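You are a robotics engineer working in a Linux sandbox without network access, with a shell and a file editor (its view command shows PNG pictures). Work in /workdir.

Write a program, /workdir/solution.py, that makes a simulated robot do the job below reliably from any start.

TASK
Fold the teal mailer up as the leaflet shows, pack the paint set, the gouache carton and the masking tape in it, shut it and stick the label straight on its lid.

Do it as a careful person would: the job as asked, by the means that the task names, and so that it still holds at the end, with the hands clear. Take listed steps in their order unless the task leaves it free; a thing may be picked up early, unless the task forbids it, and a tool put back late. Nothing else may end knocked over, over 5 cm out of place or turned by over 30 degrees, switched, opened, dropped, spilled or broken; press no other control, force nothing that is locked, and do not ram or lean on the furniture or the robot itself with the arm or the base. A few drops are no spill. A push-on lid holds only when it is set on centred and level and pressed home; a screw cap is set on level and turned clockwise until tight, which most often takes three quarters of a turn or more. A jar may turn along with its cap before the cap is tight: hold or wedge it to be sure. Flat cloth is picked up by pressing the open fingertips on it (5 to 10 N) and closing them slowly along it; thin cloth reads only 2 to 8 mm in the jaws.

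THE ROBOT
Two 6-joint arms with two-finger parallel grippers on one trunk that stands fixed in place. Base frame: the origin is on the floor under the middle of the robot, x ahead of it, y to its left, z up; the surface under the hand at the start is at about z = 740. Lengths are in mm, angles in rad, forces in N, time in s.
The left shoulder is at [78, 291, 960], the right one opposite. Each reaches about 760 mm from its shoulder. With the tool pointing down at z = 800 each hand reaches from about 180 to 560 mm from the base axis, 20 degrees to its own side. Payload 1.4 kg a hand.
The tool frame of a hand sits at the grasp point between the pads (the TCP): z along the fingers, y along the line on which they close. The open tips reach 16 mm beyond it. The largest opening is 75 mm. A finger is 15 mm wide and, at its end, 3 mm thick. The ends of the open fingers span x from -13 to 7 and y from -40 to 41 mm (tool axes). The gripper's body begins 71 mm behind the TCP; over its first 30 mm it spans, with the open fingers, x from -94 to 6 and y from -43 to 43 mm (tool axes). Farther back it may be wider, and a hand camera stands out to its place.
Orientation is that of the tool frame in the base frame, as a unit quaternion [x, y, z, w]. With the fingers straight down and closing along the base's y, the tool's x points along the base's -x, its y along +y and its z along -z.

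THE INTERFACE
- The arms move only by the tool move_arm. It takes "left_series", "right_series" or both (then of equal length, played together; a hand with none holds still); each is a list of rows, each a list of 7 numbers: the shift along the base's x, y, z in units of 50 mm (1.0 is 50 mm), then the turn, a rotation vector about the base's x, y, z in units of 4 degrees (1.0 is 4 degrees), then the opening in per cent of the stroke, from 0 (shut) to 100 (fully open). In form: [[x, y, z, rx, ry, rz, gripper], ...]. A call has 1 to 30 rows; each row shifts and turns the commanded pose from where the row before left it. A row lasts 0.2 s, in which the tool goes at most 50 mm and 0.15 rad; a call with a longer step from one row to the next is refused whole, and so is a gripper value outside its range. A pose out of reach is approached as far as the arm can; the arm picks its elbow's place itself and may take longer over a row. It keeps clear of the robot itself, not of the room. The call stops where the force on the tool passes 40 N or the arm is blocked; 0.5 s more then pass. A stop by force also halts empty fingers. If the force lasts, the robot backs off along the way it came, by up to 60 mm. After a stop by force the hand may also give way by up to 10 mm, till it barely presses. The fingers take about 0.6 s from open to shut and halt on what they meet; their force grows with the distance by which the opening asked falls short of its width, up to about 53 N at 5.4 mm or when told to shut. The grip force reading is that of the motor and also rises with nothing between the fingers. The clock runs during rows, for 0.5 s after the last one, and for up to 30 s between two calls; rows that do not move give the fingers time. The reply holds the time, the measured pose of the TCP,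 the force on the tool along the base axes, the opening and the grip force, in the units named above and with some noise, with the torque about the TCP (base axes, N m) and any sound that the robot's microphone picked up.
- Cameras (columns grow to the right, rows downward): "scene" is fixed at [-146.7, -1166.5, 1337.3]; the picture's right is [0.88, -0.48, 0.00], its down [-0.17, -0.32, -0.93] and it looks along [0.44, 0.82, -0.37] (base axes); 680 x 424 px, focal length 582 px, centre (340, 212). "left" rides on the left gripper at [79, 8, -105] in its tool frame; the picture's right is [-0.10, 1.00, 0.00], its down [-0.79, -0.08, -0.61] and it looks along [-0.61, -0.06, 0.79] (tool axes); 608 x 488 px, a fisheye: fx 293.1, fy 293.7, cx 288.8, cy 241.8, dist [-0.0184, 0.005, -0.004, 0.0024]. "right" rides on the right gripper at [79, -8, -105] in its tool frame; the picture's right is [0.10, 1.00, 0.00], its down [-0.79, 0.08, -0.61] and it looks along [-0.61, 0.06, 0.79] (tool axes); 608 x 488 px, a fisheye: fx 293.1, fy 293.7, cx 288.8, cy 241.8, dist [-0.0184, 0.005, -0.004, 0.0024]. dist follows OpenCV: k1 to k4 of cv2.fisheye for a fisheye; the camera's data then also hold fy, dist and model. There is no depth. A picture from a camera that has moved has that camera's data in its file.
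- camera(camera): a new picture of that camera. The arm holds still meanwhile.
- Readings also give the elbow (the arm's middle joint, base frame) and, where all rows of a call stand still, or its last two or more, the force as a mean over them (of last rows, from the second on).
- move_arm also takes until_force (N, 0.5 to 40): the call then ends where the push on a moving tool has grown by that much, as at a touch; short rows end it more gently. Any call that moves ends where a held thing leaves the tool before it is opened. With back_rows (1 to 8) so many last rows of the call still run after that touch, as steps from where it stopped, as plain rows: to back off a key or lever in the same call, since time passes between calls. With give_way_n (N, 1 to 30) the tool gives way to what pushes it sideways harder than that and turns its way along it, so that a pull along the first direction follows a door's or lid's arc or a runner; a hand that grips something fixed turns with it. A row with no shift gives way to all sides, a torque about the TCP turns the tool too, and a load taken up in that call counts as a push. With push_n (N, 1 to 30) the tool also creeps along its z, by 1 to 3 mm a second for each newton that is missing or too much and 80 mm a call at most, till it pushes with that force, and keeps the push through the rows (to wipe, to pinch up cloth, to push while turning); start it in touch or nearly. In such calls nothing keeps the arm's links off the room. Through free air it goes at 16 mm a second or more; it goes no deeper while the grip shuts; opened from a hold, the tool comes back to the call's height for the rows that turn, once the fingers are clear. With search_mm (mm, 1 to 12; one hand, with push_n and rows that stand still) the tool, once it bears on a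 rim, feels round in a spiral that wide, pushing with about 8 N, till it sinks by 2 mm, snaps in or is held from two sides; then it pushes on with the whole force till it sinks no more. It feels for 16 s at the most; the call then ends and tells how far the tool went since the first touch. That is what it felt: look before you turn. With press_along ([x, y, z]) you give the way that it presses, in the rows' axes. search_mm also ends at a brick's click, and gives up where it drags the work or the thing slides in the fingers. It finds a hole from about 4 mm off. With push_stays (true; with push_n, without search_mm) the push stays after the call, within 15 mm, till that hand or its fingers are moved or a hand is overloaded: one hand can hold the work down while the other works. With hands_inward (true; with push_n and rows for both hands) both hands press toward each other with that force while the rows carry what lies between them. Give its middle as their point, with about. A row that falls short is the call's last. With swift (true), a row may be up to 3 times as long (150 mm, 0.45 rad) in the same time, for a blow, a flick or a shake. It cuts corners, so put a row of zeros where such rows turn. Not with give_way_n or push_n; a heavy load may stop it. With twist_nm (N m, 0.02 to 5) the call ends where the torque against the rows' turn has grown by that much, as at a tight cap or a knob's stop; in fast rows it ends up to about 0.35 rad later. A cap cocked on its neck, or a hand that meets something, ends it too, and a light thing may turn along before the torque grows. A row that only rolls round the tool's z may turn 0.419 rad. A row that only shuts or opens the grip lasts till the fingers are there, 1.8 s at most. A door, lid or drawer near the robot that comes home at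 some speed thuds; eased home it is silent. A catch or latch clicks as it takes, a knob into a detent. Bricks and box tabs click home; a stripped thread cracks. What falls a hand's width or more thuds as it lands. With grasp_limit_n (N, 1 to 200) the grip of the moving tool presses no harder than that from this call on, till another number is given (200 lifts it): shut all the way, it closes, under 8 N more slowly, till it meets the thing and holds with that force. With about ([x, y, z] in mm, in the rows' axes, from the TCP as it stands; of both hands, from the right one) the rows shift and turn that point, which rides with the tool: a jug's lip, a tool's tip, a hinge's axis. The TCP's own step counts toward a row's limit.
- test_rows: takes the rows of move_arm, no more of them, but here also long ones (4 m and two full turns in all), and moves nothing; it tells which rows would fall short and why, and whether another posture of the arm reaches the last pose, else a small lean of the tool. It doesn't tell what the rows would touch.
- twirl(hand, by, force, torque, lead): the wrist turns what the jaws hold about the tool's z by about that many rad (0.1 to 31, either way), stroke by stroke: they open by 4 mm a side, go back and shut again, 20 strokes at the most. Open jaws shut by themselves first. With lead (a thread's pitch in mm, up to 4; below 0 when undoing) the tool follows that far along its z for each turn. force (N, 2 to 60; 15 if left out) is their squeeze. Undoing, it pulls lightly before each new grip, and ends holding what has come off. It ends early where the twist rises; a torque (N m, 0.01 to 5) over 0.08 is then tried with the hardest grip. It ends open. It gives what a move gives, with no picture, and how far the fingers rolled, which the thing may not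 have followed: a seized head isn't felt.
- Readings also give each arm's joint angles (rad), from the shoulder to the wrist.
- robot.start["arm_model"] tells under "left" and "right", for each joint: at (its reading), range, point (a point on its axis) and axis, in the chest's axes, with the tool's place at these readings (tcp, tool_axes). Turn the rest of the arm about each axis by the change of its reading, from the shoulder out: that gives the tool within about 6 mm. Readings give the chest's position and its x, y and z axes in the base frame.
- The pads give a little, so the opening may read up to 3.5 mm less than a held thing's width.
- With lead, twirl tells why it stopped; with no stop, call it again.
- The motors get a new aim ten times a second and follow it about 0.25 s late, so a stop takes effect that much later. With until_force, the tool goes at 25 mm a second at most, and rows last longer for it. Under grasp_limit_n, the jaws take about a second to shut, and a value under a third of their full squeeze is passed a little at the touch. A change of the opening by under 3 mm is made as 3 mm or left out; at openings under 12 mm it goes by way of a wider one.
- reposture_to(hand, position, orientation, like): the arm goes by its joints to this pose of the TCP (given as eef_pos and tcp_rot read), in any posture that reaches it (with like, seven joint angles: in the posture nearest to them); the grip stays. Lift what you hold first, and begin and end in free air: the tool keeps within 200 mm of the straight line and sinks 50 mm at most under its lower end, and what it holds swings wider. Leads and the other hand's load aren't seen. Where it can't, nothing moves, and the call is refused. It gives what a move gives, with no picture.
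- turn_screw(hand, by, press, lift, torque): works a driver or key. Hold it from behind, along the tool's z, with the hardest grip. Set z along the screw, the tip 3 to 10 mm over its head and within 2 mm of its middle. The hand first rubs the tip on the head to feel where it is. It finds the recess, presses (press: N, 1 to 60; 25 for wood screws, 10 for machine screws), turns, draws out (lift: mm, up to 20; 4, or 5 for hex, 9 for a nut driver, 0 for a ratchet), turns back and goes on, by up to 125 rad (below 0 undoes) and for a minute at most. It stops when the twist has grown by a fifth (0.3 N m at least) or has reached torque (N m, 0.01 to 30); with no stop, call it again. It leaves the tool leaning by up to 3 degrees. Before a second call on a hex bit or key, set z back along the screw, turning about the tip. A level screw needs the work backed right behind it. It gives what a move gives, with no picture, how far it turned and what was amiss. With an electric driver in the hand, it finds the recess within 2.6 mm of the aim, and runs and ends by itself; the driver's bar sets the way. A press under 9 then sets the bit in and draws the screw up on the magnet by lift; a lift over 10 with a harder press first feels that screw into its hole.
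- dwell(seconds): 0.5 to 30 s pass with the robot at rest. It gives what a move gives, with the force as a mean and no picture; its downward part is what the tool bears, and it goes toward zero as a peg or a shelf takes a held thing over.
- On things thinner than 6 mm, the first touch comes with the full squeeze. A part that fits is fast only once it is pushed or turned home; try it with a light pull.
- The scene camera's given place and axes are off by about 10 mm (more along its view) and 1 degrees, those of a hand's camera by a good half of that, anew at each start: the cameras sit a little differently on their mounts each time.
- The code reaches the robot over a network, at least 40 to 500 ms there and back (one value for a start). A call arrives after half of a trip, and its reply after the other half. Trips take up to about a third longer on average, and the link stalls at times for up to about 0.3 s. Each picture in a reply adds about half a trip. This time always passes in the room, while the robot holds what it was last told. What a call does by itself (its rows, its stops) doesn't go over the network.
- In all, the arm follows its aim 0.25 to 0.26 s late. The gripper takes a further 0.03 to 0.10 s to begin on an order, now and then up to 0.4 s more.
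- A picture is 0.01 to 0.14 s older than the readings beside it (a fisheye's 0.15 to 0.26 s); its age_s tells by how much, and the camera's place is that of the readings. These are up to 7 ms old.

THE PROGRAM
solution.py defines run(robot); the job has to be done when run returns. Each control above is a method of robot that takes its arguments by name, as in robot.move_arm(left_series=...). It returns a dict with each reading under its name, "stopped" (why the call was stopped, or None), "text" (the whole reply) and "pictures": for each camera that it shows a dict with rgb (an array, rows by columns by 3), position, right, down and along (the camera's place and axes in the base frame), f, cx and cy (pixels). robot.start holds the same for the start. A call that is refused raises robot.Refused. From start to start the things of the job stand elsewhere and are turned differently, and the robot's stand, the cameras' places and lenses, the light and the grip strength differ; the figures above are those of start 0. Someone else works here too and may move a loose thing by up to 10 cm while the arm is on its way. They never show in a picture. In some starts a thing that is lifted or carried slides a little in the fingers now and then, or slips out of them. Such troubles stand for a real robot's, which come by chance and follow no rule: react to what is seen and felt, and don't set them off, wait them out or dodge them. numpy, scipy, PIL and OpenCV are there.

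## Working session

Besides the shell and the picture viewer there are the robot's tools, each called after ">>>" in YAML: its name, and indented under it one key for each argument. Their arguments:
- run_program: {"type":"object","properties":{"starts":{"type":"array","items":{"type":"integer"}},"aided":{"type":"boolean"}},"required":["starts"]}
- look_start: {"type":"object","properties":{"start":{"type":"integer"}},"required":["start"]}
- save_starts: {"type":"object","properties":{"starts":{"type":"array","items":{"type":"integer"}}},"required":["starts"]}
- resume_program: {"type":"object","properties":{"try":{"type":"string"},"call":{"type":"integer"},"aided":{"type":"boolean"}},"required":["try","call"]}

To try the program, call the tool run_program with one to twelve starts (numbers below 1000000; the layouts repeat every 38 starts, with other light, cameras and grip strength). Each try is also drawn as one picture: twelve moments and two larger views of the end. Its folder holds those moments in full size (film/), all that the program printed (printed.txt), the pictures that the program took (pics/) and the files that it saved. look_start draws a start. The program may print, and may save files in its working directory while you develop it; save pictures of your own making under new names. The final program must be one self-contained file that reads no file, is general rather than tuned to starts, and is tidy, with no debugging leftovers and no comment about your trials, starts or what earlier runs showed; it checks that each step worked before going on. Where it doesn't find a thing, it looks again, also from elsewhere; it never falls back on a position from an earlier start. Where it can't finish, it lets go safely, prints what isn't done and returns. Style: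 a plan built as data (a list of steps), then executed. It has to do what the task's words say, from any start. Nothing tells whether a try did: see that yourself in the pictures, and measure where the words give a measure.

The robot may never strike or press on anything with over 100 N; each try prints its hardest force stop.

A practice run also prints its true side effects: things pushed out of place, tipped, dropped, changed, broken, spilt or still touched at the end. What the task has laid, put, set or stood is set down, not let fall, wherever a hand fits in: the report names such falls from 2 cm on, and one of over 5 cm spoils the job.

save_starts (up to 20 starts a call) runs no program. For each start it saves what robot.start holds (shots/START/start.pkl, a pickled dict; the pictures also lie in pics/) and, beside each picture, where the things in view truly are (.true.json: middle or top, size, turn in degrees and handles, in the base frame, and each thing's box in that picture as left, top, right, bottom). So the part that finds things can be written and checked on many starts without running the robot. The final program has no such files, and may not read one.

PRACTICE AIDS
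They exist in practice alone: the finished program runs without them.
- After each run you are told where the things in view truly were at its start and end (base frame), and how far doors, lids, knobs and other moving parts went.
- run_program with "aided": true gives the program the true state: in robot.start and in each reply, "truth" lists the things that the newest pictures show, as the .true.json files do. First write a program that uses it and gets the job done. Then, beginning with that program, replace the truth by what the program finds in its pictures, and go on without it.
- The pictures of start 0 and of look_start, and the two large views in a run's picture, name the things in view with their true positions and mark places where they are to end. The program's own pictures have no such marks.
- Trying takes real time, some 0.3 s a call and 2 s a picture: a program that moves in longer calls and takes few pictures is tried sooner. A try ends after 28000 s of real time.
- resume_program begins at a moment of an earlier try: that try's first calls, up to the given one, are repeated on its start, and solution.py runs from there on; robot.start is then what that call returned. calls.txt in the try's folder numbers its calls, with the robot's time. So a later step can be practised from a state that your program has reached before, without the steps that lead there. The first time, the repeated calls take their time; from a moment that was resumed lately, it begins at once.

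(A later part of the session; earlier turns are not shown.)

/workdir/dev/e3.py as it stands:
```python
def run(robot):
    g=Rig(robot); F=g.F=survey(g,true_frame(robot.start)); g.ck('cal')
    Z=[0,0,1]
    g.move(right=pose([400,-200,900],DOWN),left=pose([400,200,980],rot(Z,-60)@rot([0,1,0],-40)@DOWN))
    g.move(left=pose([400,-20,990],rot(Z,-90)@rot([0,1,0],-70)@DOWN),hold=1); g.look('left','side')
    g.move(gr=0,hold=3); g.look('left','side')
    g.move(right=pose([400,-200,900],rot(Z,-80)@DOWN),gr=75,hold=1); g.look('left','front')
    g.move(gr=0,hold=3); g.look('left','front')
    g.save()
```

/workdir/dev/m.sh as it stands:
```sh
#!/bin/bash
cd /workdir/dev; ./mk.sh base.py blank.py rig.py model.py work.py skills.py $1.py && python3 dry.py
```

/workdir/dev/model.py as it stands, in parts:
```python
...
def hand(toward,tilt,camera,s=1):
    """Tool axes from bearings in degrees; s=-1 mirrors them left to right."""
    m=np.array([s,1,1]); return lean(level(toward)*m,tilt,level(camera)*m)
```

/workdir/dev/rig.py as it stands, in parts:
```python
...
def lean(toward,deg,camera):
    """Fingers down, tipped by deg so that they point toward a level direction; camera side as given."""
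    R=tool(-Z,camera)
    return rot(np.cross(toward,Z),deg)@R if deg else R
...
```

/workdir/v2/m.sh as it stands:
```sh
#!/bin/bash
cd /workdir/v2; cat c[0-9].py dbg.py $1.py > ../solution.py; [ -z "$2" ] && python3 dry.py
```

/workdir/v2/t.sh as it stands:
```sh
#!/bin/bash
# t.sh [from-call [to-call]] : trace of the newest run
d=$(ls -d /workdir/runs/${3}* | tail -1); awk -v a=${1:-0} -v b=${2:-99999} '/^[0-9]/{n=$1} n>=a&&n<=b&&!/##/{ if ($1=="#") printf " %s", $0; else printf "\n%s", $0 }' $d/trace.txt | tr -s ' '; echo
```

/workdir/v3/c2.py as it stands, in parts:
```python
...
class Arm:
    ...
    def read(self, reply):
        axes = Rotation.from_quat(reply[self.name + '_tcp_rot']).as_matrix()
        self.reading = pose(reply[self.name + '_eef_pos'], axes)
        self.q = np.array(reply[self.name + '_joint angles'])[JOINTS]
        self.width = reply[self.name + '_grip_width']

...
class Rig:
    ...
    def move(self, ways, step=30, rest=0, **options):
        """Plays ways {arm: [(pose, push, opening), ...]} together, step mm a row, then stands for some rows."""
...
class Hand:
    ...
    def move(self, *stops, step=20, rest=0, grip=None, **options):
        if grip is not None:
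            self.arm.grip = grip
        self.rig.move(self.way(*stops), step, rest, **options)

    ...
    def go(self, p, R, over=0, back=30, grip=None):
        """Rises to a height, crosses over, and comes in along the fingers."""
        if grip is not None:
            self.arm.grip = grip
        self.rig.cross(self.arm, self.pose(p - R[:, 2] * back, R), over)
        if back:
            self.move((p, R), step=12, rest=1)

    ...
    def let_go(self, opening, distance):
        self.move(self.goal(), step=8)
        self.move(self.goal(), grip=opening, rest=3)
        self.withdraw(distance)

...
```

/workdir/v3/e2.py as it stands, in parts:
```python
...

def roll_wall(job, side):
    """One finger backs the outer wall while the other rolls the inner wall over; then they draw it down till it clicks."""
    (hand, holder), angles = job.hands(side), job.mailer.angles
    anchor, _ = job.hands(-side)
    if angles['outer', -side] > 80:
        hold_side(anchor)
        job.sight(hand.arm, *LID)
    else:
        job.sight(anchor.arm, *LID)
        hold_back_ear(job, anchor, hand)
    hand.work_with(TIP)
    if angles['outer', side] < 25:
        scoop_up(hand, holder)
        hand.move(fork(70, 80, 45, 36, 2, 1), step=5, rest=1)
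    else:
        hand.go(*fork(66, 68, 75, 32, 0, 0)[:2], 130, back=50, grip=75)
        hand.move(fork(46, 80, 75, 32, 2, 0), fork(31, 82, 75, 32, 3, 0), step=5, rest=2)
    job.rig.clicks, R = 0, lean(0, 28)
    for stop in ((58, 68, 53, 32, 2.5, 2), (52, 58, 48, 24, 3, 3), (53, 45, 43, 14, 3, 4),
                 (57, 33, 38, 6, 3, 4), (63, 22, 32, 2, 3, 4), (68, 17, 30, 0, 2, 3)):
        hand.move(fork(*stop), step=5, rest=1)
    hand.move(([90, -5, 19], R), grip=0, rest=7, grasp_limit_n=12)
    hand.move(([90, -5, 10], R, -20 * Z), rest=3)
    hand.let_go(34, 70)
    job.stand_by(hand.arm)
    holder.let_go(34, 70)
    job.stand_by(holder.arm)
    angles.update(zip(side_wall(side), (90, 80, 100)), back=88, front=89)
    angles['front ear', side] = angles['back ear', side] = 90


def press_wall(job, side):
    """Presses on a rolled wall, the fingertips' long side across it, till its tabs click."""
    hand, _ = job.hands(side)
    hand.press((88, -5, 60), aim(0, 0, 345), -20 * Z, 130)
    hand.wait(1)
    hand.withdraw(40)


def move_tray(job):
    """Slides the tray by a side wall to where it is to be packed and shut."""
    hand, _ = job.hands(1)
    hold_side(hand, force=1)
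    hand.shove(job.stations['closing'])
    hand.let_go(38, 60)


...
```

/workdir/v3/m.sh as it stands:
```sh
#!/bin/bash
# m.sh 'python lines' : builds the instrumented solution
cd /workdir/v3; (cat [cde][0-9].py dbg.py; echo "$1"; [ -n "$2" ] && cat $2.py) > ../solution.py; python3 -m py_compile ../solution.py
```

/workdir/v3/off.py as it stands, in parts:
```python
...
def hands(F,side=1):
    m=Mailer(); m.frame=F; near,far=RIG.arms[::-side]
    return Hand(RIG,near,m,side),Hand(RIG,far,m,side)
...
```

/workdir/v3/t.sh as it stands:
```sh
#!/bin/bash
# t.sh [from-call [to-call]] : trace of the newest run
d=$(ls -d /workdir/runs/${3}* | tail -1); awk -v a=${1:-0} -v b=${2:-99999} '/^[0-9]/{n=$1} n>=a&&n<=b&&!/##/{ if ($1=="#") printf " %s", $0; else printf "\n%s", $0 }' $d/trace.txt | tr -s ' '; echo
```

>>> resume_program:
  try: "128_start11"
  call: 251
  aided: true

```text
start 11: the program ran to its end; ended at 714 s after 73 calls; force stops 0; side effects: none; picture: runs/135_start11/film.png
truly, at the start (base frame, mm): teal mailer middle [424.0, 25.0, 741.0], turned -67.0 degrees; paint set middle [518.0, 330.0, 750.0], turned 20.0 degrees; teal mailer inside top [428.0, 27.0, 743.0], turned -67.0 degrees; gouache carton middle [405.0, 340.0, 751.0], turned 161.0 degrees; masking tape middle [441.0, 507.0, 749.0], turned 161.0 degrees; label middle [473.0, -305.0, 815.0], turned -85.0 degrees; teal mailer left inner wall middle [353.0, 193.0, 741.0], turned to 0.0 degrees (shut 90.0, open 0.0); sienna watercolour pan middle [393.0, -558.0, 752.0], turned -91.0 degrees; teal mailer left wall top middle [365.0, 165.0, 741.0], turned to 0.0 degrees (shut 90.0, open 0.0); teal mailer left outer wall middle [377.0, 136.0, 741.0], turned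 to -0.0 degrees (shut 90.0, open 0.0); lime watercolour pan middle [457.0, -557.0, 752.0], turned -84.0 degrees; rose watercolour pan middle [393.0, -603.0, 752.0], turned -90.0 degrees; teal mailer left front ear middle [303.0, 98.0, 741.0], turned to -0.0 degrees (shut 90.0, open 0.0); label feeder middle [523.0, -301.0, 777.0], turned -85.0 degrees; teal mailer left back ear middle [455.0, 163.0, 741.0], turned to 0.0 degrees (shut 90.0, open 0.0); grey watercolour pan middle [457.0, -605.0, 752.0], turned -93.0 degrees
truly, at the end (base frame, mm): teal mailer middle [406.0, 76.0, 741.0], turned -88.0 degrees; paint set middle [402.0, 382.0, 772.0], turned -17.0 degrees; teal mailer inside top [410.0, 77.0, 743.0], turned -88.0 degrees; gouache carton middle [398.0, 379.0, 751.0], turned 164.0 degrees; masking tape middle [441.0, 507.0, 749.0], turned 161.0 degrees; label middle [473.0, -305.0, 815.0], turned -85.0 degrees; teal mailer right inner wall middle [410.0, -23.0, 801.0], turned to 50.1 degrees (shut 90.0, open 0.0); teal mailer right wall top middle [411.0, -50.0, 788.0], turned to 56.8 degrees (shut 90.0, open 0.0); teal mailer left lid wing middle [501.0, 183.0, 842.0], turned to -0.4 degrees (shut 90.0, open 0.0); teal mailer right lid wing middle [510.0, -21.0, 842.0], turned to 0.0 degrees (shut 90.0, open 0.0); teal mailer right outer wall middle [411.0, -34.0, 763.0], turned to 52.0 degrees (shut 90.0, open 0.0); teal mailer right front ear middle [378.0, -15.0, 768.0], turned to 89.3 degrees (shut 90.0, open 0.0); teal mailer left front ear middle [370.0, 164.0, 768.0], turned to 91.3 degrees (shut 90.0, open 0.0); teal mailer left inner wall middle [398.0, 258.0, 742.0], turned to -0.0 degrees (shut 90.0, open 0.0); teal mailer left back ear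 middle [440.0, 168.0, 772.0], turned to 90.3 degrees (shut 90.0, open 0.0); teal mailer left wall top middle [399.0, 228.0, 742.0], turned to -0.0 degrees (shut 90.0, open 0.0)
truly, parts that move: teal mailer left inner wall turns from 90 (shut) to 0 (open) degrees: 0 at the start, 0 to 0 on the way, -0 at the end; teal mailer left wall top turns from 90 (shut) to 0 (open) degrees: 0 at the start, 0 to 0 on the way, -0 at the end; teal mailer left outer wall turns from 90 (shut) to 0 (open) degrees: -0 at the start, -0 to 4.7 on the way, 0.4 at the end; teal mailer left front ear turns from 90 (shut) to 0 (open) degrees: -0 at the start, -0 to 91.5 on the way, 91.3 at the end; teal mailer left back ear turns from 90 (shut) to 0 (open) degrees: 0 at the start, 0 to 95.3 on the way, 90.3 at the end; teal mailer right front ear turns from 90 (shut) to 0 (open) degrees: 91.5 at the start, 89.3 to 91.5 on the way, 89.3 at the end; teal mailer right inner wall turns from 90 (shut) to 0 (open) degrees: -0 at the start, -0 to 90 on the way, 50.1 at the end; teal mailer right wall top turns from 90 (shut) to 0 (open) degrees: -0 at the start, -0 to 98.5 on the way, 56.8 at the end
resume 128_start11 9.0 0.0
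9@251x2 FAILED raise and roll the right wall
END 324 t714 FEl=91 BEl=90 FEr=89 fr=90 ba=78 Or=52 li=-21 BEr=88 Tr=57 Ir=50 fl=-1 @=(406,76,741,-88,0) paint=-306,7,71,z32,t0 gouac=-303,3,72,z11,t0 maski=-430,50,69,z9,t0 label=383,54,3,z75,t0
```

```bash
cd /workdir/v3 && ./t.sh 256 400 135 | cut -c1-150
```

```text
256 L -91,39,30 e-1,2,-1 w13 !BEl | BEl=94
257 L -88,23,11 e2,-3,-5 f0,0,-14 w3 !BEl,FEl | FEl=91 BEl=90 ba=92 li=-22 @=(408,75,742,-88,0) # SEE 1,1,-0 li=-18/-22 t1.1
259 L -90,23,11 e-1,-4,-6 f0,0,-3 w3 !BEl,FEl | @=(407,75,742,-88,0)
260 L -90,23,11 e-0,-4,-6 f0,0,-3 w14 | ba=77 li=-21 @=(407,75,741,-88,0)
261 L -90,23,9 e-0,-2,3 f0,0,-4 w14 | # SEE 1,1,-0
263 L -90,24,13 e-0,-1,-0 w14 | 
264 L -90,24,13 e-0,-1,-0 w2 !BEl | @=(407,74,742,-88,0)
265 L -87,23,9 e3,-2,1 f0,0,-22 w2 !BEl | ba=86 # SEE -0,2,-0 li=-17/-21
267 L -90,24,11 e1,-1,2 f0,0,-5 w2 !BEl | Ol=5 @=(408,75,749,-88,5)
268 R 236,-13,33 e2,0,3 w0 | @=(407,75,749,-88,5)
269 R 224,-4,18 e2,1,2 w0 | 
270 R 203,-2,9 e7,3,-1 w0 | Or=-1 @=(408,75,749,-88,5)
271 L -87,22,10 e3,-3,1 f1,-0,-22 w2 !BEl R 201,-0,12 e5,5,1 f-0,0,1 w0 | Ol=1 Or=7 Tr=4 Ir=4 @=(408,75,742,-87,0)
272 R 85,-2,94 e5,3,0 f-2,0,-1 w0 | FEr=91 Or=90 Tr=12 Ir=9 @=(408,75,742,-88,0)
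273 R 82,-1,77 e-6,4,11 f-2,0,-1 w45 | BEr=91 Tr=36 Ir=13
274 R 74,-1,62 e-6,4,8 f-3,0,-2 w53 | Tr=62
275 R 73,-2,52 e-1,3,4 f-3,0,-3 w47 | Tr=84 Ir=11 @=(408,75,741,-88,0)
276 R 73,-2,43 e-1,3,3 f-3,0,-4 w41 !Or | BEr=90 Tr=98 Ir=19 @=(408,75,742,-88,0)
277 R 73,-2,34 e-2,3,3 f-3,0,-4 w38 !Or,Tr | Ir=36 @=(408,76,742,-88,0)
278 R 76,-2,27 e-3,3,5 f-3,0,-4 w32 !Or,Tr,FEr | Ir=50 @=(408,76,741,-88,0)
279 R 76,-2,22 e-7,3,5 f-2,0,-3 w30 !Or,Tr,FEr | Ir=55 @=(408,76,742,-88,0)
280 R 83,-1,21 e-7,4,2 w24 !Or,Tr,FEr | FEr=89 Or=89 BEr=89 Tr=96 Ir=65 @=(408,75,742,-88,0)
281 R 80,-1,21 e-10,4,11 f0,0,-20 w24 !Or,Tr,FEr | Tr=94 Ir=68 @=(408,75,741,-88,0)
282 R 82,0,17 e-8,5,7 w24 !Or,Tr,FEr | Tr=92 Ir=70 @=(408,75,742,-88,0)
283 R 83,1,18 e-7,6,8 w34 | Tr=91 Ir=66
284 R 90,-34,73 e-0,4,1 w34 | Or=60 BEr=88 Tr=65 Ir=43
285 R 185,-31,203 e1,0,2 w0 | Ir=39
286 L -92,23,10 e-2,-2,2 w2 !BEl | ba=85 @=(407,75,742,-88,0)
287 L -90,26,11 e-0,2,3 w34 | Ol=0 ba=78 @=(407,75,741,-88,0)
288 L -89,-9,70 e1,-1,-1 w34 | 
289 L -185,-22,202 e1,-2,0 w0 | Or=52 Tr=57 # SEE 1,-1,-0 Tr=80/57 Ir=100/39 t1.0 # ACT 9 roll_wall 1 # SEE -1,0,0 fl=2/-1 Tr=80/57 Ir=100/39
292 L -95,8,68 e-1,-1,0 w46 | 
293 L -94,30,23 e-0,1,-0 w46 | 
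294 L -91,29,21 e-1,0,-1 w3 !BEl | ba=77 @=(408,78,742,-88,0)
295 L -88,25,11 e2,-1,-5 f0,0,-14 w3 !BEl | ba=92 li=-22 @=(407,78,742,-87,0) # SEE 1,1,-1 ba=89/92 li=-16/-22 Tr=80/57 Ir=100/39
297 L -91,23,11 e-2,-2,-6 f0,0,-3 w3 !BEl,FEl | @=(406,78,741,-87,0)
298 L -92,22,11 e-3,-3,-5 f0,0,-3 w14 !FEl,BEl | ba=77 li=-21 @=(406,77,741,-87,0)
299 L -93,22,9 e-3,-3,3 f0,0,-4 w14 !BEl | # SEE 1,0,-0 ba=74/77 li=-17/-21 Tr=80/57 Ir=100/39
301 L -91,25,14 e-1,0,-0 w14 | 
302 L -90,25,14 e0,-0,-0 w2 !BEl | @=(406,77,742,-87,0)
303 L -86,25,11 e4,-0,2 f0,0,-22 w2 !BEl | ba=86 # SEE 1,1,-0 ba=82/86 li=-15/-21 Tr=80/57 Ir=100/39
305 R 123,-28,87 e2,1,2 w75 | 
306 R 100,-4,49 e2,1,1 w75 | Or=51
307 R 63,-5,64 e0,0,2 f-3,0,0 w75 | FEr=90 Or=90 BEr=90
308 R 79,-7,51 e-1,-2,-3 f-3,0,-2 w55 | Or=79 Tr=62 Ir=41
309 R 73,-9,46 e-1,-4,-2 f-3,0,-3 w46 | Or=90 Tr=67 Ir=43
310 R 73,-10,36 e-1,-5,-3 f-3,0,-4 w43 | Tr=78 Ir=48
311 R 74,-10,28 e-2,-5,-3 f-3,0,-4 w37 !Or,Tr | Tr=87 Ir=54
312 R 77,-10,18 e-2,-5,-3 f-3,0,-4 w32 !Or,Tr,FEr | FEr=89 Or=89 Tr=95 Ir=59 @=(406,77,741,-87,0)
313 R 78,-10,16 e-5,-5,-1 f-2,0,-3 w31 !Or,Tr,FEr | Tr=96 Ir=60
314 R 84,-8,17 e-6,-3,-2 w23 !Or,Tr | BEr=89 Tr=88 Ir=76 @=(406,77,742,-87,0)
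315 R 83,-8,12 e-7,-3,2 f0,0,-20 w21 !Or,Tr,FEr | Tr=81 Ir=87 @=(406,77,741,-87,0)
316 R 85,-7,10 e-5,-2,-0 w20 !Or,Tr,FEr | Tr=79 Ir=90 @=(406,77,742,-87,0)
317 R 85,-7,10 e-5,-2,-0 w34 | Or=88 Tr=78 Ir=83
318 R 93,-35,72 e3,3,1 w34 | Or=56 BEr=88 Tr=60 Ir=52
319 R 184,-34,205 e0,0,3 w0 | 
320 L -89,24,10 e1,-1,2 w2 !BEl | ba=85 @=(406,76,742,-87,1)
321 L -88,25,11 e1,0,2 w34 | ba=78 @=(406,76,741,-88,0)
322 L -91,-8,70 e-1,0,-1 w34 | Ir=50
323 L -187,-18,202 e-1,-0,0 w0 | Or=52 Tr=57 # SEE 1,-1,0 Tr=80/57 Ir=100/50 t1.0
```

```bash
cd /workdir/v3 && python3 - <<'E'
s=open('e2.py').read()
s=s.replace("""    hand.move(([90, -5, 19], R), grip=0, rest=7, grasp_limit_n=12)
    hand.move(([90, -5, 10], R, -20 * Z), rest=3)
    hand.let_go(34, 70)
""","""    hand.move(([90, -5, 13], R, -3 * Z), grip=0, rest=8, grasp_limit_n=200)
    hand.let_go(34, 70)
""").replace("(68, 17, 30, 0, 2, 3))","(68, 13, 30, 0, 2, 3))")
open('e2.py','w').write(s)
E
./m.sh 'GIVE_UP=2;STOP=17'
```

```text
(no output)
```

>>> resume_program:
  try: "128_start11"
  call: 251
  aided: true

```text
start 11: the program ran to its end; ended at 671 s after 53 calls; force stops 0; side effects: none; picture: runs/136_start11/film.png
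truly, at the start (base frame, mm): teal mailer middle [424.0, 25.0, 741.0], turned -67.0 degrees; paint set middle [518.0, 330.0, 750.0], turned 20.0 degrees; teal mailer inside top [428.0, 27.0, 743.0], turned -67.0 degrees; gouache carton middle [405.0, 340.0, 751.0], turned 161.0 degrees; masking tape middle [441.0, 507.0, 749.0], turned 161.0 degrees; label middle [473.0, -305.0, 815.0], turned -85.0 degrees; teal mailer left inner wall middle [353.0, 193.0, 741.0], turned to 0.0 degrees (shut 90.0, open 0.0); sienna watercolour pan middle [393.0, -558.0, 752.0], turned -91.0 degrees; teal mailer left wall top middle [365.0, 165.0, 741.0], turned to 0.0 degrees (shut 90.0, open 0.0); teal mailer left outer wall middle [377.0, 136.0, 741.0], turned to -0.0 degrees (shut 90.0, open 0.0); lime watercolour pan middle [457.0, -557.0, 752.0], turned -84.0 degrees; rose watercolour pan middle [393.0, -603.0, 752.0], turned -90.0 degrees; teal mailer left front ear middle [303.0, 98.0, 741.0], turned to -0.0 degrees (shut 90.0, open 0.0); label feeder middle [523.0, -301.0, 777.0], turned -85.0 degrees; teal mailer left back ear middle [455.0, 163.0, 741.0], turned to 0.0 degrees (shut 90.0, open 0.0); grey watercolour pan middle [457.0, -605.0, 752.0], turned -93.0 degrees
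truly, at the end (base frame, mm): teal mailer middle [409.0, 75.0, 741.0], turned -88.0 degrees; paint set middle [402.0, 382.0, 772.0], turned -17.0 degrees; teal mailer inside top [413.0, 75.0, 743.0], turned -88.0 degrees; gouache carton middle [398.0, 379.0, 751.0], turned 164.0 degrees; masking tape middle [441.0, 507.0, 749.0], turned 161.0 degrees; label middle [473.0, -305.0, 815.0], turned -85.0 degrees; teal mailer right wall top middle [411.0, -15.0, 798.0], turned to 70.0 degrees (shut 90.0, open 0.0); teal mailer right inner wall middle [411.0, -11.0, 772.0], turned to 107.9 degrees (shut 90.0, open 0.0); teal mailer right outer wall middle [411.0, -18.0, 769.0], turned to 89.7 degrees (shut 90.0, open 0.0); teal mailer right front ear middle [380.0, -16.0, 768.0], turned to 89.5 degrees (shut 90.0, open 0.0); teal mailer right lid wing middle [496.0, -24.0, 847.0], turned to 0.0 degrees (shut 90.0, open 0.0); teal mailer right back ear middle [445.0, -14.0, 769.0], turned to 89.5 degrees (shut 90.0, open 0.0); teal mailer lid middle [493.0, 78.0, 846.0], turned to -21.0 degrees (shut 90.0, open 0.0); teal mailer front wall middle [352.0, 73.0, 769.0], turned to 89.8 degrees (shut 90.0, open 0.0); teal mailer back wall middle [467.0, 77.0, 769.0], turned to 85.7 degrees (shut 90.0, open 0.0); teal mailer tuck flap middle [527.0, 79.0, 917.0], turned to -1.3 degrees (shut 90.0, open 0.0)
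truly, parts that move: teal mailer left inner wall turns from 90 (shut) to 0 (open) degrees: 0 at the start, 0 to 0 on the way, -0 at the end; teal mailer left wall top turns from 90 (shut) to 0 (open) degrees: 0 at the start, 0 to 0 on the way, -0 at the end; teal mailer left outer wall turns from 90 (shut) to 0 (open) degrees: -0 at the start, -0 to 4.4 on the way, 0.6 at the end; teal mailer left front ear turns from 90 (shut) to 0 (open) degrees: -0 at the start, -0 to 91.5 on the way, 90.8 at the end; teal mailer left back ear turns from 90 (shut) to 0 (open) degrees: 0 at the start, 0 to 95.3 on the way, 90.2 at the end; teal mailer right front ear turns from 90 (shut) to 0 (open) degrees: 91.5 at the start, 89.5 to 91.5 on the way, 89.5 at the end; teal mailer right inner wall turns from 90 (shut) to 0 (open) degrees: -0 at the start, -0 to 109 on the way, 107.9 at the end; teal mailer right wall top turns from 90 (shut) to 0 (open) degrees: -0 at the start, -0 to 99.2 on the way, 70 at the end
resume 128_start11 9.0 0.0
9@251 10@293x2 FAILED click the right wall home
END 304 t671 Ol=1 FEl=91 BEl=90 FEr=90 Wl=-1 fr=90 ba=86 Or=90 li=-21 BEr=90 Tr=70 Ir=108 fl=-1 @=(409,75,741,-88,0) paint=-307,4,71,z32,t0 gouac=-304,-0,72,z11,t0 maski=-431,47,69,z9,t0 label=382,51,3,z75,t0
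```

```bash
cd /workdir/v3 && ./t.sh 256 400 136 | cut -c1-150; grep -i -c "click" ../runs/136_start11/calls.txt; sed -n 280,286p ../runs/136_start11/calls.txt | cut -c1-250;  for d in $(grep -l -i "click" ../runs/*/trace.txt | grep -v 13[0-9]); do echo $d; grep -i -B3 "heard.*click" $d | cut -c1-130|grep -v "#"; done | tail -50
```

```text
256 L -90,38,30 e-0,1,-1 w15 !BEl | @=(408,74,742,-89,0)
257 L -89,23,12 e1,-3,-5 f0,0,-14 w3 !BEl,FEl | FEl=91 BEl=89 Wl=-1 ba=92 li=-22 @=(407,75,742,-88,0) # SEE -0,2,-1 ba=89/92 li=-18/-22 fl=5/-1
259 L -89,21,11 e-0,-5,-5 f0,0,-3 w3 !BEl,FEl | @=(407,75,741,-88,0)
260 L -90,21,11 e-1,-5,-6 f0,0,-3 w14 !BEl | ba=77
261 L -91,21,9 e-1,-4,3 f0,0,-4 w14 | # SEE 0,1,-0 li=-18/-22 fl=2/-1
263 L -91,23,11 e-1,-2,-2 w14 | 
264 L -90,23,12 e0,-2,-2 w14 | 
265 L -91,25,14 e-1,0,-0 w14 | 
266 L -91,24,14 e-1,-1,-1 w2 !BEl | BEl=90 @=(407,75,742,-88,0)
267 L -86,24,11 e4,-1,2 f0,0,-22 w2 !BEl | ba=87 # SEE 0,2,-0 ba=84/87 li=-16/-22
269 L -90,24,11 e1,-1,2 f0,0,-5 w2 !BEl | Ol=4 @=(407,75,749,-88,4)
270 R 236,-13,30 e2,-0,1 w0 | 
271 R 224,-2,16 e2,3,0 w0 | 
272 R 200,-1,11 e4,4,1 w0 | 
273 L -86,22,10 e4,-3,2 f1,-0,-22 w2 !BEl R 199,-0,12 e4,5,1 f-0,0,1 w0 | Ol=1 Or=7 Tr=3 Ir=3 @=(407,75,743,-88,1)
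274 R 85,-3,93 e5,2,-1 f-2,0,-1 w0 | FEr=91 Or=90 Tr=12 Ir=9
275 R 82,-2,75 e-6,3,9 f-2,0,-1 w45 | Tr=39 Ir=13 @=(407,75,742,-88,0)
276 R 75,-2,61 e-6,3,7 f-3,0,-2 w54 | Tr=65 Ir=12
277 R 73,-2,52 e-1,3,4 f-3,0,-3 w48 | BEr=91 Tr=84 Ir=11 @=(407,75,741,-88,0)
278 R 72,-3,44 e-2,2,4 f-3,0,-4 w42 | Tr=99 Ir=15
279 R 76,-1,36 e0,0,0 w37 !Or,Tr | BEr=90 Ir=33 @=(409,75,742,-88,1) HALT5
280 L -87,25,10 e4,0,2 f1,-0,-22 w2 !BEl R 74,-1,34 e-2,4,3 f-3,0,-4 w37 !Or,Tr | FEr=90 Ir=36 @=(409,75,741,-88,0)
281 R 76,-3,23 e-3,2,1 f-3,0,-4 w32 !Or,Tr,FEr | Ir=51
282 R 78,-3,15 e-5,2,2 f-2,0,-3 w29 !Or,Tr,FEr | Ir=59
283 R 88,-3,17 e-2,2,4 f0,0,-3 w9 !Or,Tr,FEr | Tr=72 Ir=108
284 R 90,-2,15 e0,3,2 w9 !Or,Ir,Tr | 
285 R 88,-3,16 e-2,2,3 w34 | Tr=70 Ir=109 @=(409,75,742,-88,0)
286 R 88,-42,72 e-2,-4,-3 w34 | 
287 R 184,-35,197 e0,-3,-4 w0 | li=-21
289 L -90,24,11 e0,-0,2 w2 !BEl | @=(409,75,742,-88,1)
290 L -88,29,12 e2,4,3 w34 | ba=86 @=(409,75,741,-88,0)
291 L -89,-6,71 e1,1,-0 w34 | 
292 L -187,-19,201 e-2,1,-1 w0 | # SEE -0,0,-1 # STEP10 click the right wall home Ol=1 FEl=91 BEl=90 FEr=90 Wl=-1 fr=90 ba=86 Or=90 li=-21 BEr=90 Tr=7
295 R 89,-4,99 e1,1,-2 w0 | 
296 R 88,-5,72 e-0,-0,1 w0 | 
297 R 85,-4,68 e-3,1,8 f0,0,-20 w0 | Ir=108
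298 R 85,-4,68 e-3,1,8 f0,0,-20 w0 | 
299 R 88,-3,99 e-0,2,-1 w0 | # ACT 10 press_wall 1
300 R 88,-4,99 e-0,1,-2 w0 | 
301 R 88,-3,71 e-0,2,-0 w0 | 
302 R 86,-3,67 e-2,2,7 f0,0,-20 w0 | 
303 R 86,-3,67 e-2,2,7 f0,0,-20 w0 | 
304 R 88,-4,99 e-0,1,-1 w0 | 
0
280 624.6 s move_arm
281 625.9 s move_arm
282 627.6 s move_arm
283 630.1 s move_arm
284 631.1 s move_arm
285 632.8 s move_arm
286 634.7 s move_arm
../runs/088_start11/trace.txt
216 L -87,-7,77 e1,2,2 w0 | 
217 L -88,-4,67 e0,1,1 w0 | 
218 L -86,-3,64 e2,2,6 f0,0,-2 w0 | Il=98 Tl=81 heard: click, click
../runs/091_start11/trace.txt
252 R 85,-4,16 e-3,1,3 w36 | Tr=79 Ir=100 @=(410,89,742,-90,0)
253 R 86,-41,73 e-2,-3,-2 w36 | Tr=80 Ir=99
254 R 86,-6,71 e-4,-1,-1 w0 |  heard: click, click
```

```bash
cd /workdir/v3 && python3 - <<'E'
s=open('e2.py').read()
s=s.replace("""    hand.move(([90, -5, 13], R, -3 * Z), grip=0, rest=8, grasp_limit_n=200)
    hand.let_go(34, 70)
""","""    draw_down(hand)
""").replace("""    job.rig.clicks, R = 0, lean(0, 28)
""","""    job.rig.clicks = 0
""")
s=s.replace('''def roll_wall(job, side):''','''def draw_down(hand):
    """Squeezes a rolled wall just so hard that its tabs stand over their slots, and draws it down till they click."""
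    R = lean(0, 28)
    for squeeze in 24, 32, 20:
        hand.move(([90, -5, 17], R), step=4)
        hand.move(([90, -5, 17], R), grip=0, rest=7, grasp_limit_n=squeeze)
        hand.move(([90, -5, 9], R, -24 * Z), rest=4)
        hand.move(([90, -5, 11], R), rest=2)
        if hand.rig.clicks:
            break
        hand.move(([90, -5, 11], R), grip=16, rest=3)
    hand.let_go(34, 70)


def roll_wall(job, side):''')
a=s.index('def press_wall'); b=s.index('def move_tray')
s=s[:a]+'''def latch_wall(job, side):
    hand, _ = job.hands(side)
    hand.go(np.array([89, -5, 17]), lean(0, 28), back=65, grip=38)
    draw_down(hand)


'''+s[b:]
open('e2.py','w').write(s)
E
sed -i 's/press_wall/latch_wall/' e3.py; ./m.sh 'GIVE_UP=2;STOP=17'
```

```text
(no output)
```

>>> resume_program:
  try: "128_start11"
  call: 251
  aided: true

```text
start 11: the program ran to its end; ended at 883 s after 160 calls; force stops 0; side effects: none; picture: runs/137_start11/film.png
truly, at the start (base frame, mm): teal mailer middle [424.0, 25.0, 741.0], turned -67.0 degrees; paint set middle [518.0, 330.0, 750.0], turned 20.0 degrees; teal mailer inside top [428.0, 27.0, 743.0], turned -67.0 degrees; gouache carton middle [405.0, 340.0, 751.0], turned 161.0 degrees; masking tape middle [441.0, 507.0, 749.0], turned 161.0 degrees; label middle [473.0, -305.0, 815.0], turned -85.0 degrees; teal mailer left inner wall middle [353.0, 193.0, 741.0], turned to 0.0 degrees (shut 90.0, open 0.0); sienna watercolour pan middle [393.0, -558.0, 752.0], turned -91.0 degrees; teal mailer left wall top middle [365.0, 165.0, 741.0], turned to 0.0 degrees (shut 90.0, open 0.0); teal mailer left outer wall middle [377.0, 136.0, 741.0], turned to -0.0 degrees (shut 90.0, open 0.0); lime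 watercolour pan middle [457.0, -557.0, 752.0], turned -84.0 degrees; rose watercolour pan middle [393.0, -603.0, 752.0], turned -90.0 degrees; teal mailer left front ear middle [303.0, 98.0, 741.0], turned to -0.0 degrees (shut 90.0, open 0.0); label feeder middle [523.0, -301.0, 777.0], turned -85.0 degrees; teal mailer left back ear middle [455.0, 163.0, 741.0], turned to 0.0 degrees (shut 90.0, open 0.0); grey watercolour pan middle [457.0, -605.0, 752.0], turned -93.0 degrees
truly, at the end (base frame, mm): teal mailer middle [422.0, 20.0, 741.0], turned -77.0 degrees; paint set middle [403.0, 380.0, 772.0], turned -14.0 degrees; teal mailer inside top [426.0, 21.0, 743.0], turned -77.0 degrees; gouache carton middle [398.0, 379.0, 751.0], turned 164.0 degrees; masking tape middle [441.0, 507.0, 749.0], turned 161.0 degrees; label middle [473.0, -305.0, 815.0], turned -85.0 degrees; teal mailer left lid wing middle [459.0, 110.0, 856.0], turned to 95.1 degrees (shut 90.0, open 0.0); teal mailer left wall top middle [403.0, 108.0, 797.0], turned to 84.2 degrees (shut 90.0, open 0.0); teal mailer right lid wing middle [494.0, -50.0, 856.0], turned to 83.8 degrees (shut 90.0, open 0.0); teal mailer right wall top middle [442.0, -68.0, 797.0], turned to 81.0 degrees (shut 90.0, open 0.0); teal mailer tuck flap middle [491.0, 35.0, 915.0], turned to 71.4 degrees (shut 90.0, open 0.0); teal mailer left outer wall middle [402.0, 111.0, 769.0], turned to 89.5 degrees (shut 90.0, open 0.0); teal mailer left inner wall middle [404.0, 104.0, 770.0], turned to 95.0 degrees (shut 90.0, open 0.0); teal mailer right outer wall middle [443.0, -71.0, 769.0], turned to 89.6 degrees (shut 90.0, open 0.0); teal mailer right inner wall middle [441.0, -64.0, 771.0], turned to 98.1 degrees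 (shut 90.0, open 0.0); teal mailer lid middle [494.0, 36.0, 849.0], turned to -16.4 degrees (shut 90.0, open 0.0)
truly, parts that move: teal mailer left inner wall turns from 90 (shut) to 0 (open) degrees: 0 at the start, 0 to 108.2 on the way, 95 at the end; teal mailer left wall top turns from 90 (shut) to 0 (open) degrees: 0 at the start, 0 to 99.2 on the way, 84.2 at the end; teal mailer left outer wall turns from 90 (shut) to 0 (open) degrees: -0 at the start, -0.8 to 90.5 on the way, 89.5 at the end; teal mailer left front ear turns from 90 (shut) to 0 (open) degrees: -0 at the start, -0 to 91.5 on the way, 89.5 at the end; teal mailer left back ear turns from 90 (shut) to 0 (open) degrees: 0 at the start, 0 to 95.3 on the way, 89.5 at the end; teal mailer right front ear turns from 90 (shut) to 0 (open) degrees: 91.5 at the start, 89.5 to 91.6 on the way, 89.5 at the end; teal mailer right inner wall turns from 90 (shut) to 0 (open) degrees: -0 at the start, -0 to 109.2 on the way, 98.1 at the end; teal mailer right wall top turns from 90 (shut) to 0 (open) degrees: -0 at the start, -0 to 93.8 on the way, 81 at the end
resume 128_start11 9.0 0.0
9@251 10@291x0 11@291 12@323x0 13@323 14@335 15@362 16@388 END 411 t882 Il=95 Tl=84 Ol=90 FEl=90 BEl=90 FEr=90 Wl=95 fr=89 ba=89 Or=90 li=-16 BEr=90 Tr=81 Wr=84 Ir=98 fl=71 @=(422,20,741,-77,0) paint=-355,62,63,z32,t0 gouac=-355,57,61,z11,t0 maski=-470,128,58,z9,t0 label=328,-23,-8,z75,t0
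```

```bash
cd /workdir/v3 && ./t.sh 273 420 137 | sed 's/# STEP.*//' | grep -v '| *$' | cut -c1-150
```

```text
273 R 83,-3,76 e-6,2,9 f-2,0,-1 w45 | FEr=92 BEr=91 Tr=37 Ir=13 @=(408,75,742,-87,0)
274 R 75,-3,60 e-6,2,6 f-3,0,-2 w54 | Tr=65 Ir=12
275 R 72,-3,53 e-2,2,4 f-3,0,-3 w48 | Tr=84 Ir=11
276 R 72,-3,45 e-2,2,5 f-3,0,-4 w42 | BEr=90 Tr=94 Ir=20 @=(408,75,741,-87,0)
277 R 74,-3,35 e-2,2,4 f-3,0,-4 w37 !Or,Tr | Ir=41 @=(408,75,742,-87,0)
278 R 76,-1,26 e-3,4,4 f-3,0,-4 w31 !Or,Tr,FEr | Ir=56 @=(408,75,741,-87,0)
279 R 78,-2,18 e-5,3,5 f-2,0,-3 w28 !Or,Tr,FEr | Ir=64 @=(408,75,742,-87,0)
280 R 83,-4,20 e-7,1,3 w28 !Or | BEr=89 Tr=93 Ir=67
281 R 90,-5,21 e-0,0,4 w9 !Or,Ir,Tr | FEr=90 BEr=90 Tr=71 Ir=109
282 R 87,-4,19 e-3,1,10 f0,0,-24 w9 !Or,Tr,FEr | Tr=81 Ir=99 @=(408,75,741,-87,0) heard: click, click
285 R 90,-4,18 e0,1,7 w34 | Ir=98 @=(408,75,742,-87,0)
287 R 186,-29,207 e2,3,5 w0 | li=-21
288 L -91,24,10 e-1,-1,2 w2 !BEl | ba=84 @=(408,75,742,-88,0)
289 L -91,25,11 e-1,0,3 w34 | ba=87 @=(408,75,741,-88,0)
291 L -185,-19,200 e0,-0,-1 w0 | # SEE -1,1,0 li=-18/-21 
296 R 92,-5,28 e2,0,-0 w9 !Tr,Ir,FEr | ba=88 Ir=99 @=(408,75,742,-88,0)
297 R 89,-3,32 e-1,2,4 f0,0,-12 w9 !Or,Tr,Ir | # SEE -1,0,0
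299 R 93,-4,30 e0,1,2 f0,0,-5 w9 !Tr,Or,Ir | @=(408,75,749,-88,4)
302 L -203,-6,5 e-7,-1,-5 w0 | Ol=-1
303 L -200,-5,9 e-4,-0,-2 f0,-0,1 w0 R 88,-4,32 e-2,1,4 f-1,0,-12 w9 !Or,Tr,Ir | Il=4 Tl=4 Ol=8 @=(409,74,742,-88,0)
304 L -83,-6,91 e-2,-1,-3 f2,-0,-1 w0 | Il=11 Tl=14 Ol=90
305 L -83,-5,70 e5,0,3 f2,-0,-1 w45 | Il=13 Tl=43 @=(409,74,741,-88,0)
306 L -75,-5,56 e5,0,2 f3,-0,-2 w53 | Il=12 Tl=71
307 L -71,-5,48 e3,-0,-1 f3,-0,-3 w47 | Il=11 Tl=90
308 L -71,-5,40 e3,-0,0 f3,-0,-4 w43 !Ol | Il=19 Tl=99
309 L -73,-5,30 e3,0,-1 f3,-0,-4 w37 !Ol,Tl,FEl | Il=39 FEl=90
310 L -75,-4,22 e4,1,0 f3,-0,-4 w32 !Ol,Tl,FEl | Il=52
311 L -76,-4,13 e7,1,0 f2,-0,-3 w30 !Ol,Tl,FEl | Il=58
312 L -81,-4,17 e9,1,0 w30 !Ol,Tl | Il=59
313 L -90,-5,18 e0,0,1 w9 !Ol,Il,Tl | Il=108 Tl=72 @=(409,74,742,-88,0)
314 L -85,-4,15 e5,1,6 f0,0,-24 w9 !FEl,Tl,Ol | Il=99 Tl=82 @=(409,74,741,-88,0) heard: click, click
317 L -89,-3,17 e1,2,6 w34 | Il=98 @=(409,74,742,-88,0)
319 L -188,-17,200 e-2,1,-2 w0 | ba=89
321 R 93,-4,29 e3,1,1 w34 | Ir=98 @=(409,75,741,-88,0)
323 R 186,-33,200 e3,0,-2 w0 | # SEE -0,1,0 
328 R 90,-3,30 e-0,2,2 w9 !Or,Ir,Tr | Ir=99 @=(410,76,742,-88,0)
329 R 90,-3,29 e0,2,1 f0,0,-1 w9 !Or,Ir,Tr | @=(409,76,742,-88,0)
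330 R 85,-3,29 e-5,2,1 f0,0,-1 w9 !Tr,Ir,Or | @=(389,8,743,-82,1)
331 R 88,-4,30 e-2,1,2 w9 !Or,Tr,Ir | @=(389,4,742,-82,0)
332 R 90,-3,29 e-0,2,1 w38 | Ir=98 @=(389,3,741,-82,0)
335 R 182,-48,201 e2,3,0 w0 | # SEE -0,1,-0 
340 L -28,104,175 e2,-2,0 w2 | ba=90 li=-14 fl=13 @=(410,5,742,-82,0)
341 L -29,79,183 e1,2,1 w2 !fl | li=-9 fl=6 @=(404,5,744,-82,2)
342 L -31,74,181 e-1,-3,-2 f0,-2,-12 w2 !fl | ba=91 li=-8 fl=5 @=(398,6,741,-81,0) # SEE -1,1,-0 li=-2/-8 fl=0/5
346 R 117,67,121 e-2,-1,-1 f-0,-2,0 w0 !Wr | li=-7 Wr=14
347 R 113,52,124 e-2,2,0 f-1,-2,0 w0 | li=-6 Wr=31 fl=3 @=(397,6,741,-82,0)
348 R 107,44,126 e3,7,2 f-1,-2,0 w0 | Wr=48
349 R 91,31,127 e1,1,1 f-2,-1,0 w0 | Wr=84
350 R 73,26,124 e-2,-3,-1 f-3,-0,0 w0 | Wr=113
351 R 61,32,125 e-2,-2,-0 f-2,1,-0 w0 | Wr=138
352 R 50,45,127 e-4,2,3 f-1,2,-0 w0 | Wr=169
353 R 50,48,115 e3,-10,-8 f-0,2,-0 w0 | li=-8 Wr=172 fl=5 @=(397,6,742,-82,0)
354 R 46,51,120 e-1,-7,-3 f-1,3,-0 w0 | li=-10 fl=8 @=(397,6,742,-81,0)
355 R 46,53,121 e-2,-5,-2 f-1,4,-0 w0 | fl=10 @=(397,5,742,-81,1)
356 R 49,57,124 e1,-1,1 f-1,5,-0 w0 | fl=11 @=(397,5,743,-81,2)
357 R 143,21,145 e3,1,-0 w0 | li=-12 Wr=99 @=(397,5,741,-81,0)
359 L -30,71,180 e-3,2,-3 w2 !fl | li=-10 fl=8 @=(401,7,743,-81,1)
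360 L -29,70,180 e-3,1,-3 w40 !fl | li=-14 fl=3 @=(400,7,741,-81,0)
361 L -53,68,236 e-1,-1,-1 w40 | @=(398,8,741,-80,0)
362 L -188,3,201 e-1,1,-0 w0 | # SEE -3,0,0 li=-8/-14 fl=-3/3 
367 R 31,76,185 e1,1,2 w2 !fl | li=-10 fl=10 @=(409,11,742,-80,0)
369 R 30,90,187 e0,12,5 f0,-2,-12 w2 !fl | li=-17 fl=19 @=(409,11,741,-80,0) rJOINT3 # SEE -0,2,-0 li=-12/-18
371 L -157,97,114 e-0,-1,-1 w0 | li=-18 fl=20
373 L -118,77,118 e1,-1,-2 f0,-2,0 w0 !Wl | Wl=17
374 L -112,64,124 e3,2,0 f1,-2,0 w0 | Wl=37
375 L -105,54,129 e-0,6,2 f1,-1,0 w0 | Wl=56
376 L -89,43,131 e1,2,2 f2,-1,0 w0 | Wl=87
377 L -73,40,131 e2,-1,2 f2,-0,0 w0 | Wl=111 @=(409,11,742,-80,0)
378 L -62,43,127 e1,-2,-1 f1,1,-0 w0 | Wl=129 li=-19
379 L -50,56,127 e3,1,2 f1,1,-0 w0 | Wl=158 fl=21
380 L -48,65,118 e-0,-4,-4 f-0,1,-0 w0 | Wl=172 fl=22 @=(409,11,742,-80,1)
381 L -47,66,119 e0,-3,-3 f0,2,-0 w0 | li=-20 fl=24 @=(409,11,742,-80,0)
382 L -47,67,120 e0,-2,-2 f0,2,-1 w0 | @=(409,11,742,-81,0)
383 L -140,31,148 e1,-0,-1 w0 | Wl=95 li=-21 @=(409,12,742,-81,0)
385 R 35,79,187 e4,7,4 w2 !fl | li=-14 fl=14 @=(412,12,743,-80,1) rJOINT3
386 R 33,79,190 e2,7,8 w40 | fl=11 @=(412,12,741,-81,0)
388 R 179,-53,202 e1,3,1 w0 | # SEE 4,6,0 li=-6/-14 fl=1/11 t2.4 
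393 L -88,-32,39 e2,1,-1 w9 !Tl,Ol,Il | Il=97 Tl=84 Wr=98 @=(411,6,751,-82,6)
394 L -86,-32,41 e4,1,1 f0,0,-8 w9 !Tl,Ol | @=(411,7,751,-82,6)
396 R 34,84,182 e4,2,0 w60 | @=(411,7,751,-81,6)
397 R 33,83,182 e3,1,0 w2 !fl | li=-17 fl=19
398 R 33,76,186 e3,-2,4 w2 !fl | li=-13 fl=15
399 R 1,150,153 e-29,5,60 w2 !li,fl | fr=89 li=-29 Wr=93 fl=119 @=(442,47,741,-73,0)
400 R 2,151,153 e-28,5,59 w2 !li,fl | li=-30 Wr=92 fl=120 @=(442,47,741,-74,0)
401 R 2,151,153 e-28,5,59 w2 !li,fl | fl=121 @=(441,47,741,-74,0)
402 R 16,126,164 e-14,7,14 w2 !fl | li=-21 fl=75 @=(435,40,741,-76,0)
403 R 16,126,164 e-14,7,14 w2 !fl | @=(435,39,741,-76,0)
404 R 26,127,161 e-4,8,11 w40 !li,fl | Il=96 li=-20 fl=72 @=(434,39,742,-77,1)
405 R 63,75,194 e3,3,1 w40 | ba=89 Wr=84 @=(434,39,743,-77,1)
406 R 181,-52,202 e3,3,1 w0 | li=-16 @=(434,38,743,-77,1)
407 L -94,-21,42 e-4,12,2 w9 !Tl | @=(424,18,750,-79,4)
408 L -91,-24,42 e-1,9,2 w36 | Il=95 @=(425,20,741,-79,0)
409 L -95,-58,82 e-0,0,-1 w36 | fl=71 @=(422,20,741,-77,0)
410 L -184,4,200 e3,-0,-2 w0 | # SEE 3,-4,-0 fl=88/71 Wr=98/84
```

View /workdir/runs/137_start11/film.png

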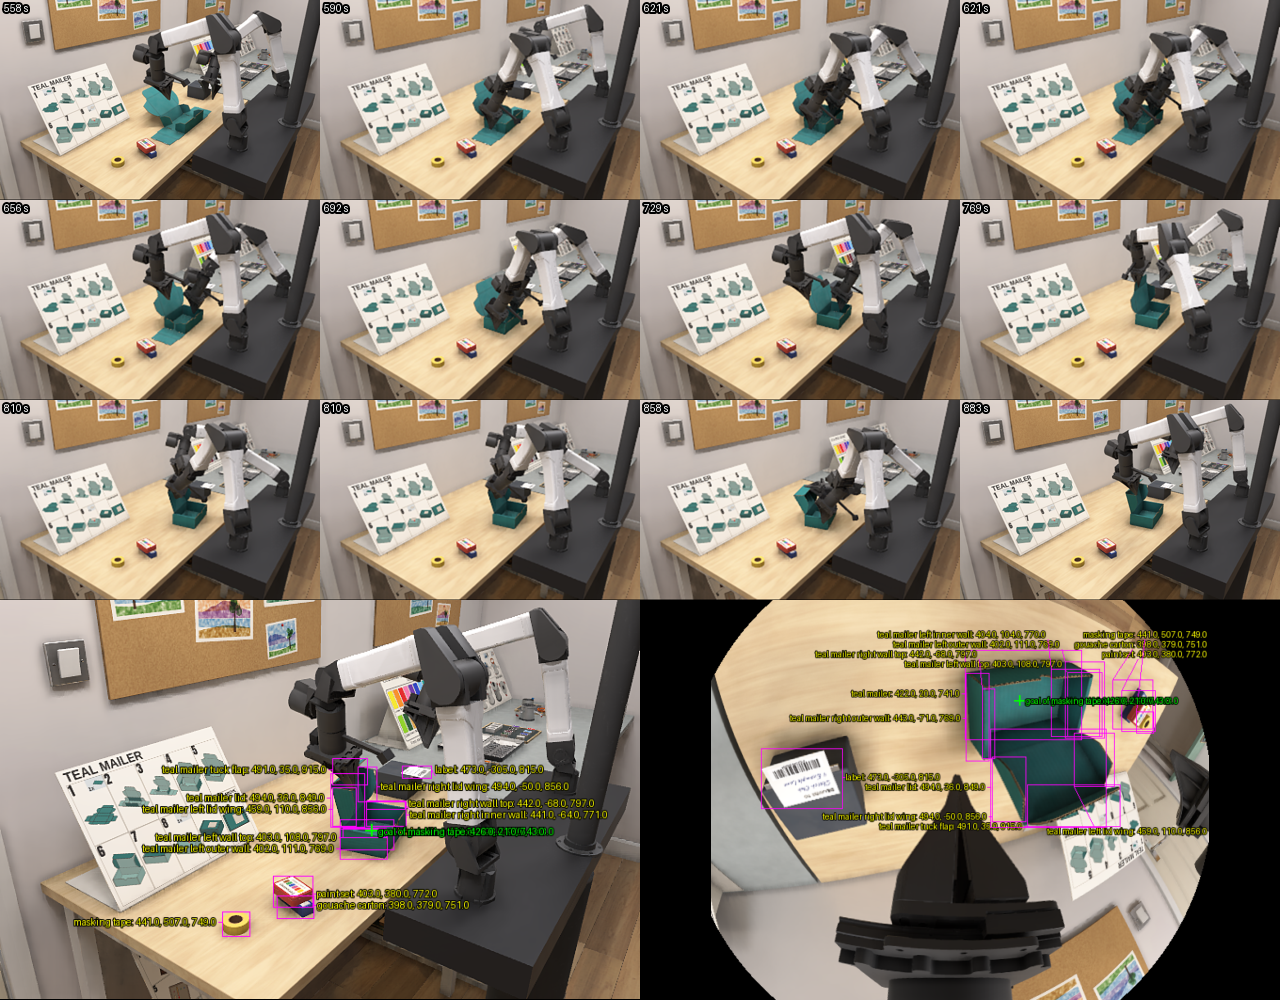

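```bash
cd /workdir/v2; grep -n -A16 "^def flap" y1.py | tail -22; cd ../runs; for d in $(grep -l "fl=1[3-7][0-9]" */trace.txt | tail -2); do echo $d; grep -m1 -B8 -A6 "fl=1[3-7][0-9]" $d | cut -c1-140; done
```

```text
152-    if d is None:
153-        q=spot('flap',A,r,-15)[0]; p,n,up=spot('lid',A,0,-15); s=np.linalg.solve(np.c_[up,-across][1:],(q-p)[1:]); p=p+up*s[0]; w=-s[1] if s[1]<0 else s[1]
154-    else: p=spot('lid',A,109-d,-15)[0]
155-    return p-across*w/2,R,w
--
236:def flapat(a,f,r,x=10):
237-    p,n,up=spot('flap',{'back':90,'lid':a,'flap':f},r,x); return p-3*n,SR,n
238-def together(j,steps,tol=2):
239-    """steps: {hand:(p,R,n)}; each hand pushes along n as hard as it takes"""
240-    F={}
241-    for step in steps:
242-        for k in range(4):
243-            ways={}
244-            for h,(p,R,n) in step.items(): F.setdefault(h,np.zeros(3)); ways.update(h.way((p,R,F[h])))
245-            j.rig.move(ways,step=5,rest=1); worst=0
246-            for h,(p,R,n) in step.items():
247-                lag=p-h.tip(); worst=max(worst,lag@n); d=.7*np.linalg.solve(h.axes().T@h.arm.give()@h.axes(),lag); F[h]=F[h]+d*min(1,2/norm(d)); F[h]*=min(1,8/norm(F[h]))
248-            if worst<tol: break
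249-def lid2(a,r=70):
250-    p,R,_=lidat(a,r=r); return p,R,spot('lid',{'back':90,'lid':a},0,0)[1]
251-def shut2(j):
252-    _,h=j.hands(-1); _,L=j.hands(1); h.work_with(TIP); L.work_with(TIP)
095_start11/trace.txt
   ## CK cl 318 t662 Il=93 Tl=87 Ol=90 FEl=90 BEl=90 FEr=90 Wl=98 fr=90 ba=91 Or=90 li=-5 BEr=90 Tr=83 Wr=92 Ir=96 fl=5 @=(390,27,741,-91,0)
319 R 34,62,184 e-0,-0,2 w2 !fl | fl=4 @=(390,27,742,-91,0)
320 R 31,78,181 e1,-8,6 w2 !fl | Il=92 Tl=88 ba=90 li=-16 fl=39 @=(391,27,742,-90,0)
   # (70, 45)
321 R 28,111,159 e-2,-3,6 w2 !fl | Tl=89 li=-37 fl=82 @=(392,28,743,-90,1)
   # (50, 85)
322 R 26,129,136 e-4,-1,7 w2 !fl | Il=91 Tl=90 ba=89 li=-52 fl=113
   # (35, 115)
323 R 24,138,119 e-6,-0,10 w2 !fl | Il=90 li=-60 fl=132 @=(392,28,744,-90,2)
   # (25, 135)
324 R 25,142,109 e-5,1,11 w2 !fl | li=-64 fl=147
   # (20, 150)
325 R 25,107,163 e-5,2,4 w2 !fl | Tl=91 li=-34 fl=82 @=(392,29,744,-90,2)
   ## CK folded 325 t673 Il=90 Tl=91 Ol=90 FEl=90 BEl=90 FEr=90 Wl=98 fr=90 ba=89 Or=90 li=-34 BEr=90 Tr=83 Wr=92 Ir=96 fl=82 @=(392,29,744,
326 R 25,107,163 e-5,2,4 w2 !fl | 
098_start11/trace.txt
319 R 33,62,184 e-1,-0,2 w2 !fl | @=(390,27,742,-91,0)
320 R 31,78,181 e1,-8,6 w2 !fl | Il=92 Tl=88 ba=90 li=-17 fl=40 @=(391,28,742,-90,0)
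321 R 27,110,160 e-3,-3,7 w2 !fl | Il=91 Tl=89 li=-37 fl=82 @=(391,28,743,-90,1)
322 R 27,129,136 e-3,-1,7 w2 !fl | Tl=90 ba=89 li=-52 fl=113 @=(392,28,744,-90,1)
323 R 25,138,117 e-5,-0,8 w2 !fl | Il=90 li=-61 fl=133 @=(392,28,744,-90,2)
324 R 25,141,109 e-5,0,12 w2 !fl | Tl=91 li=-64 fl=147 @=(392,28,745,-90,2)
325 R 24,142,109 e-6,1,12 w2 !fl | @=(392,29,745,-90,2)
326 R 24,142,109 e-6,1,12 w2 !fl | 
327 R 24,142,109 e-6,1,12 w2 !fl | 
328 R 24,142,109 e-6,1,12 w2 !fl | ba=88
329 R 24,142,109 e-6,1,12 w2 !fl | 
```

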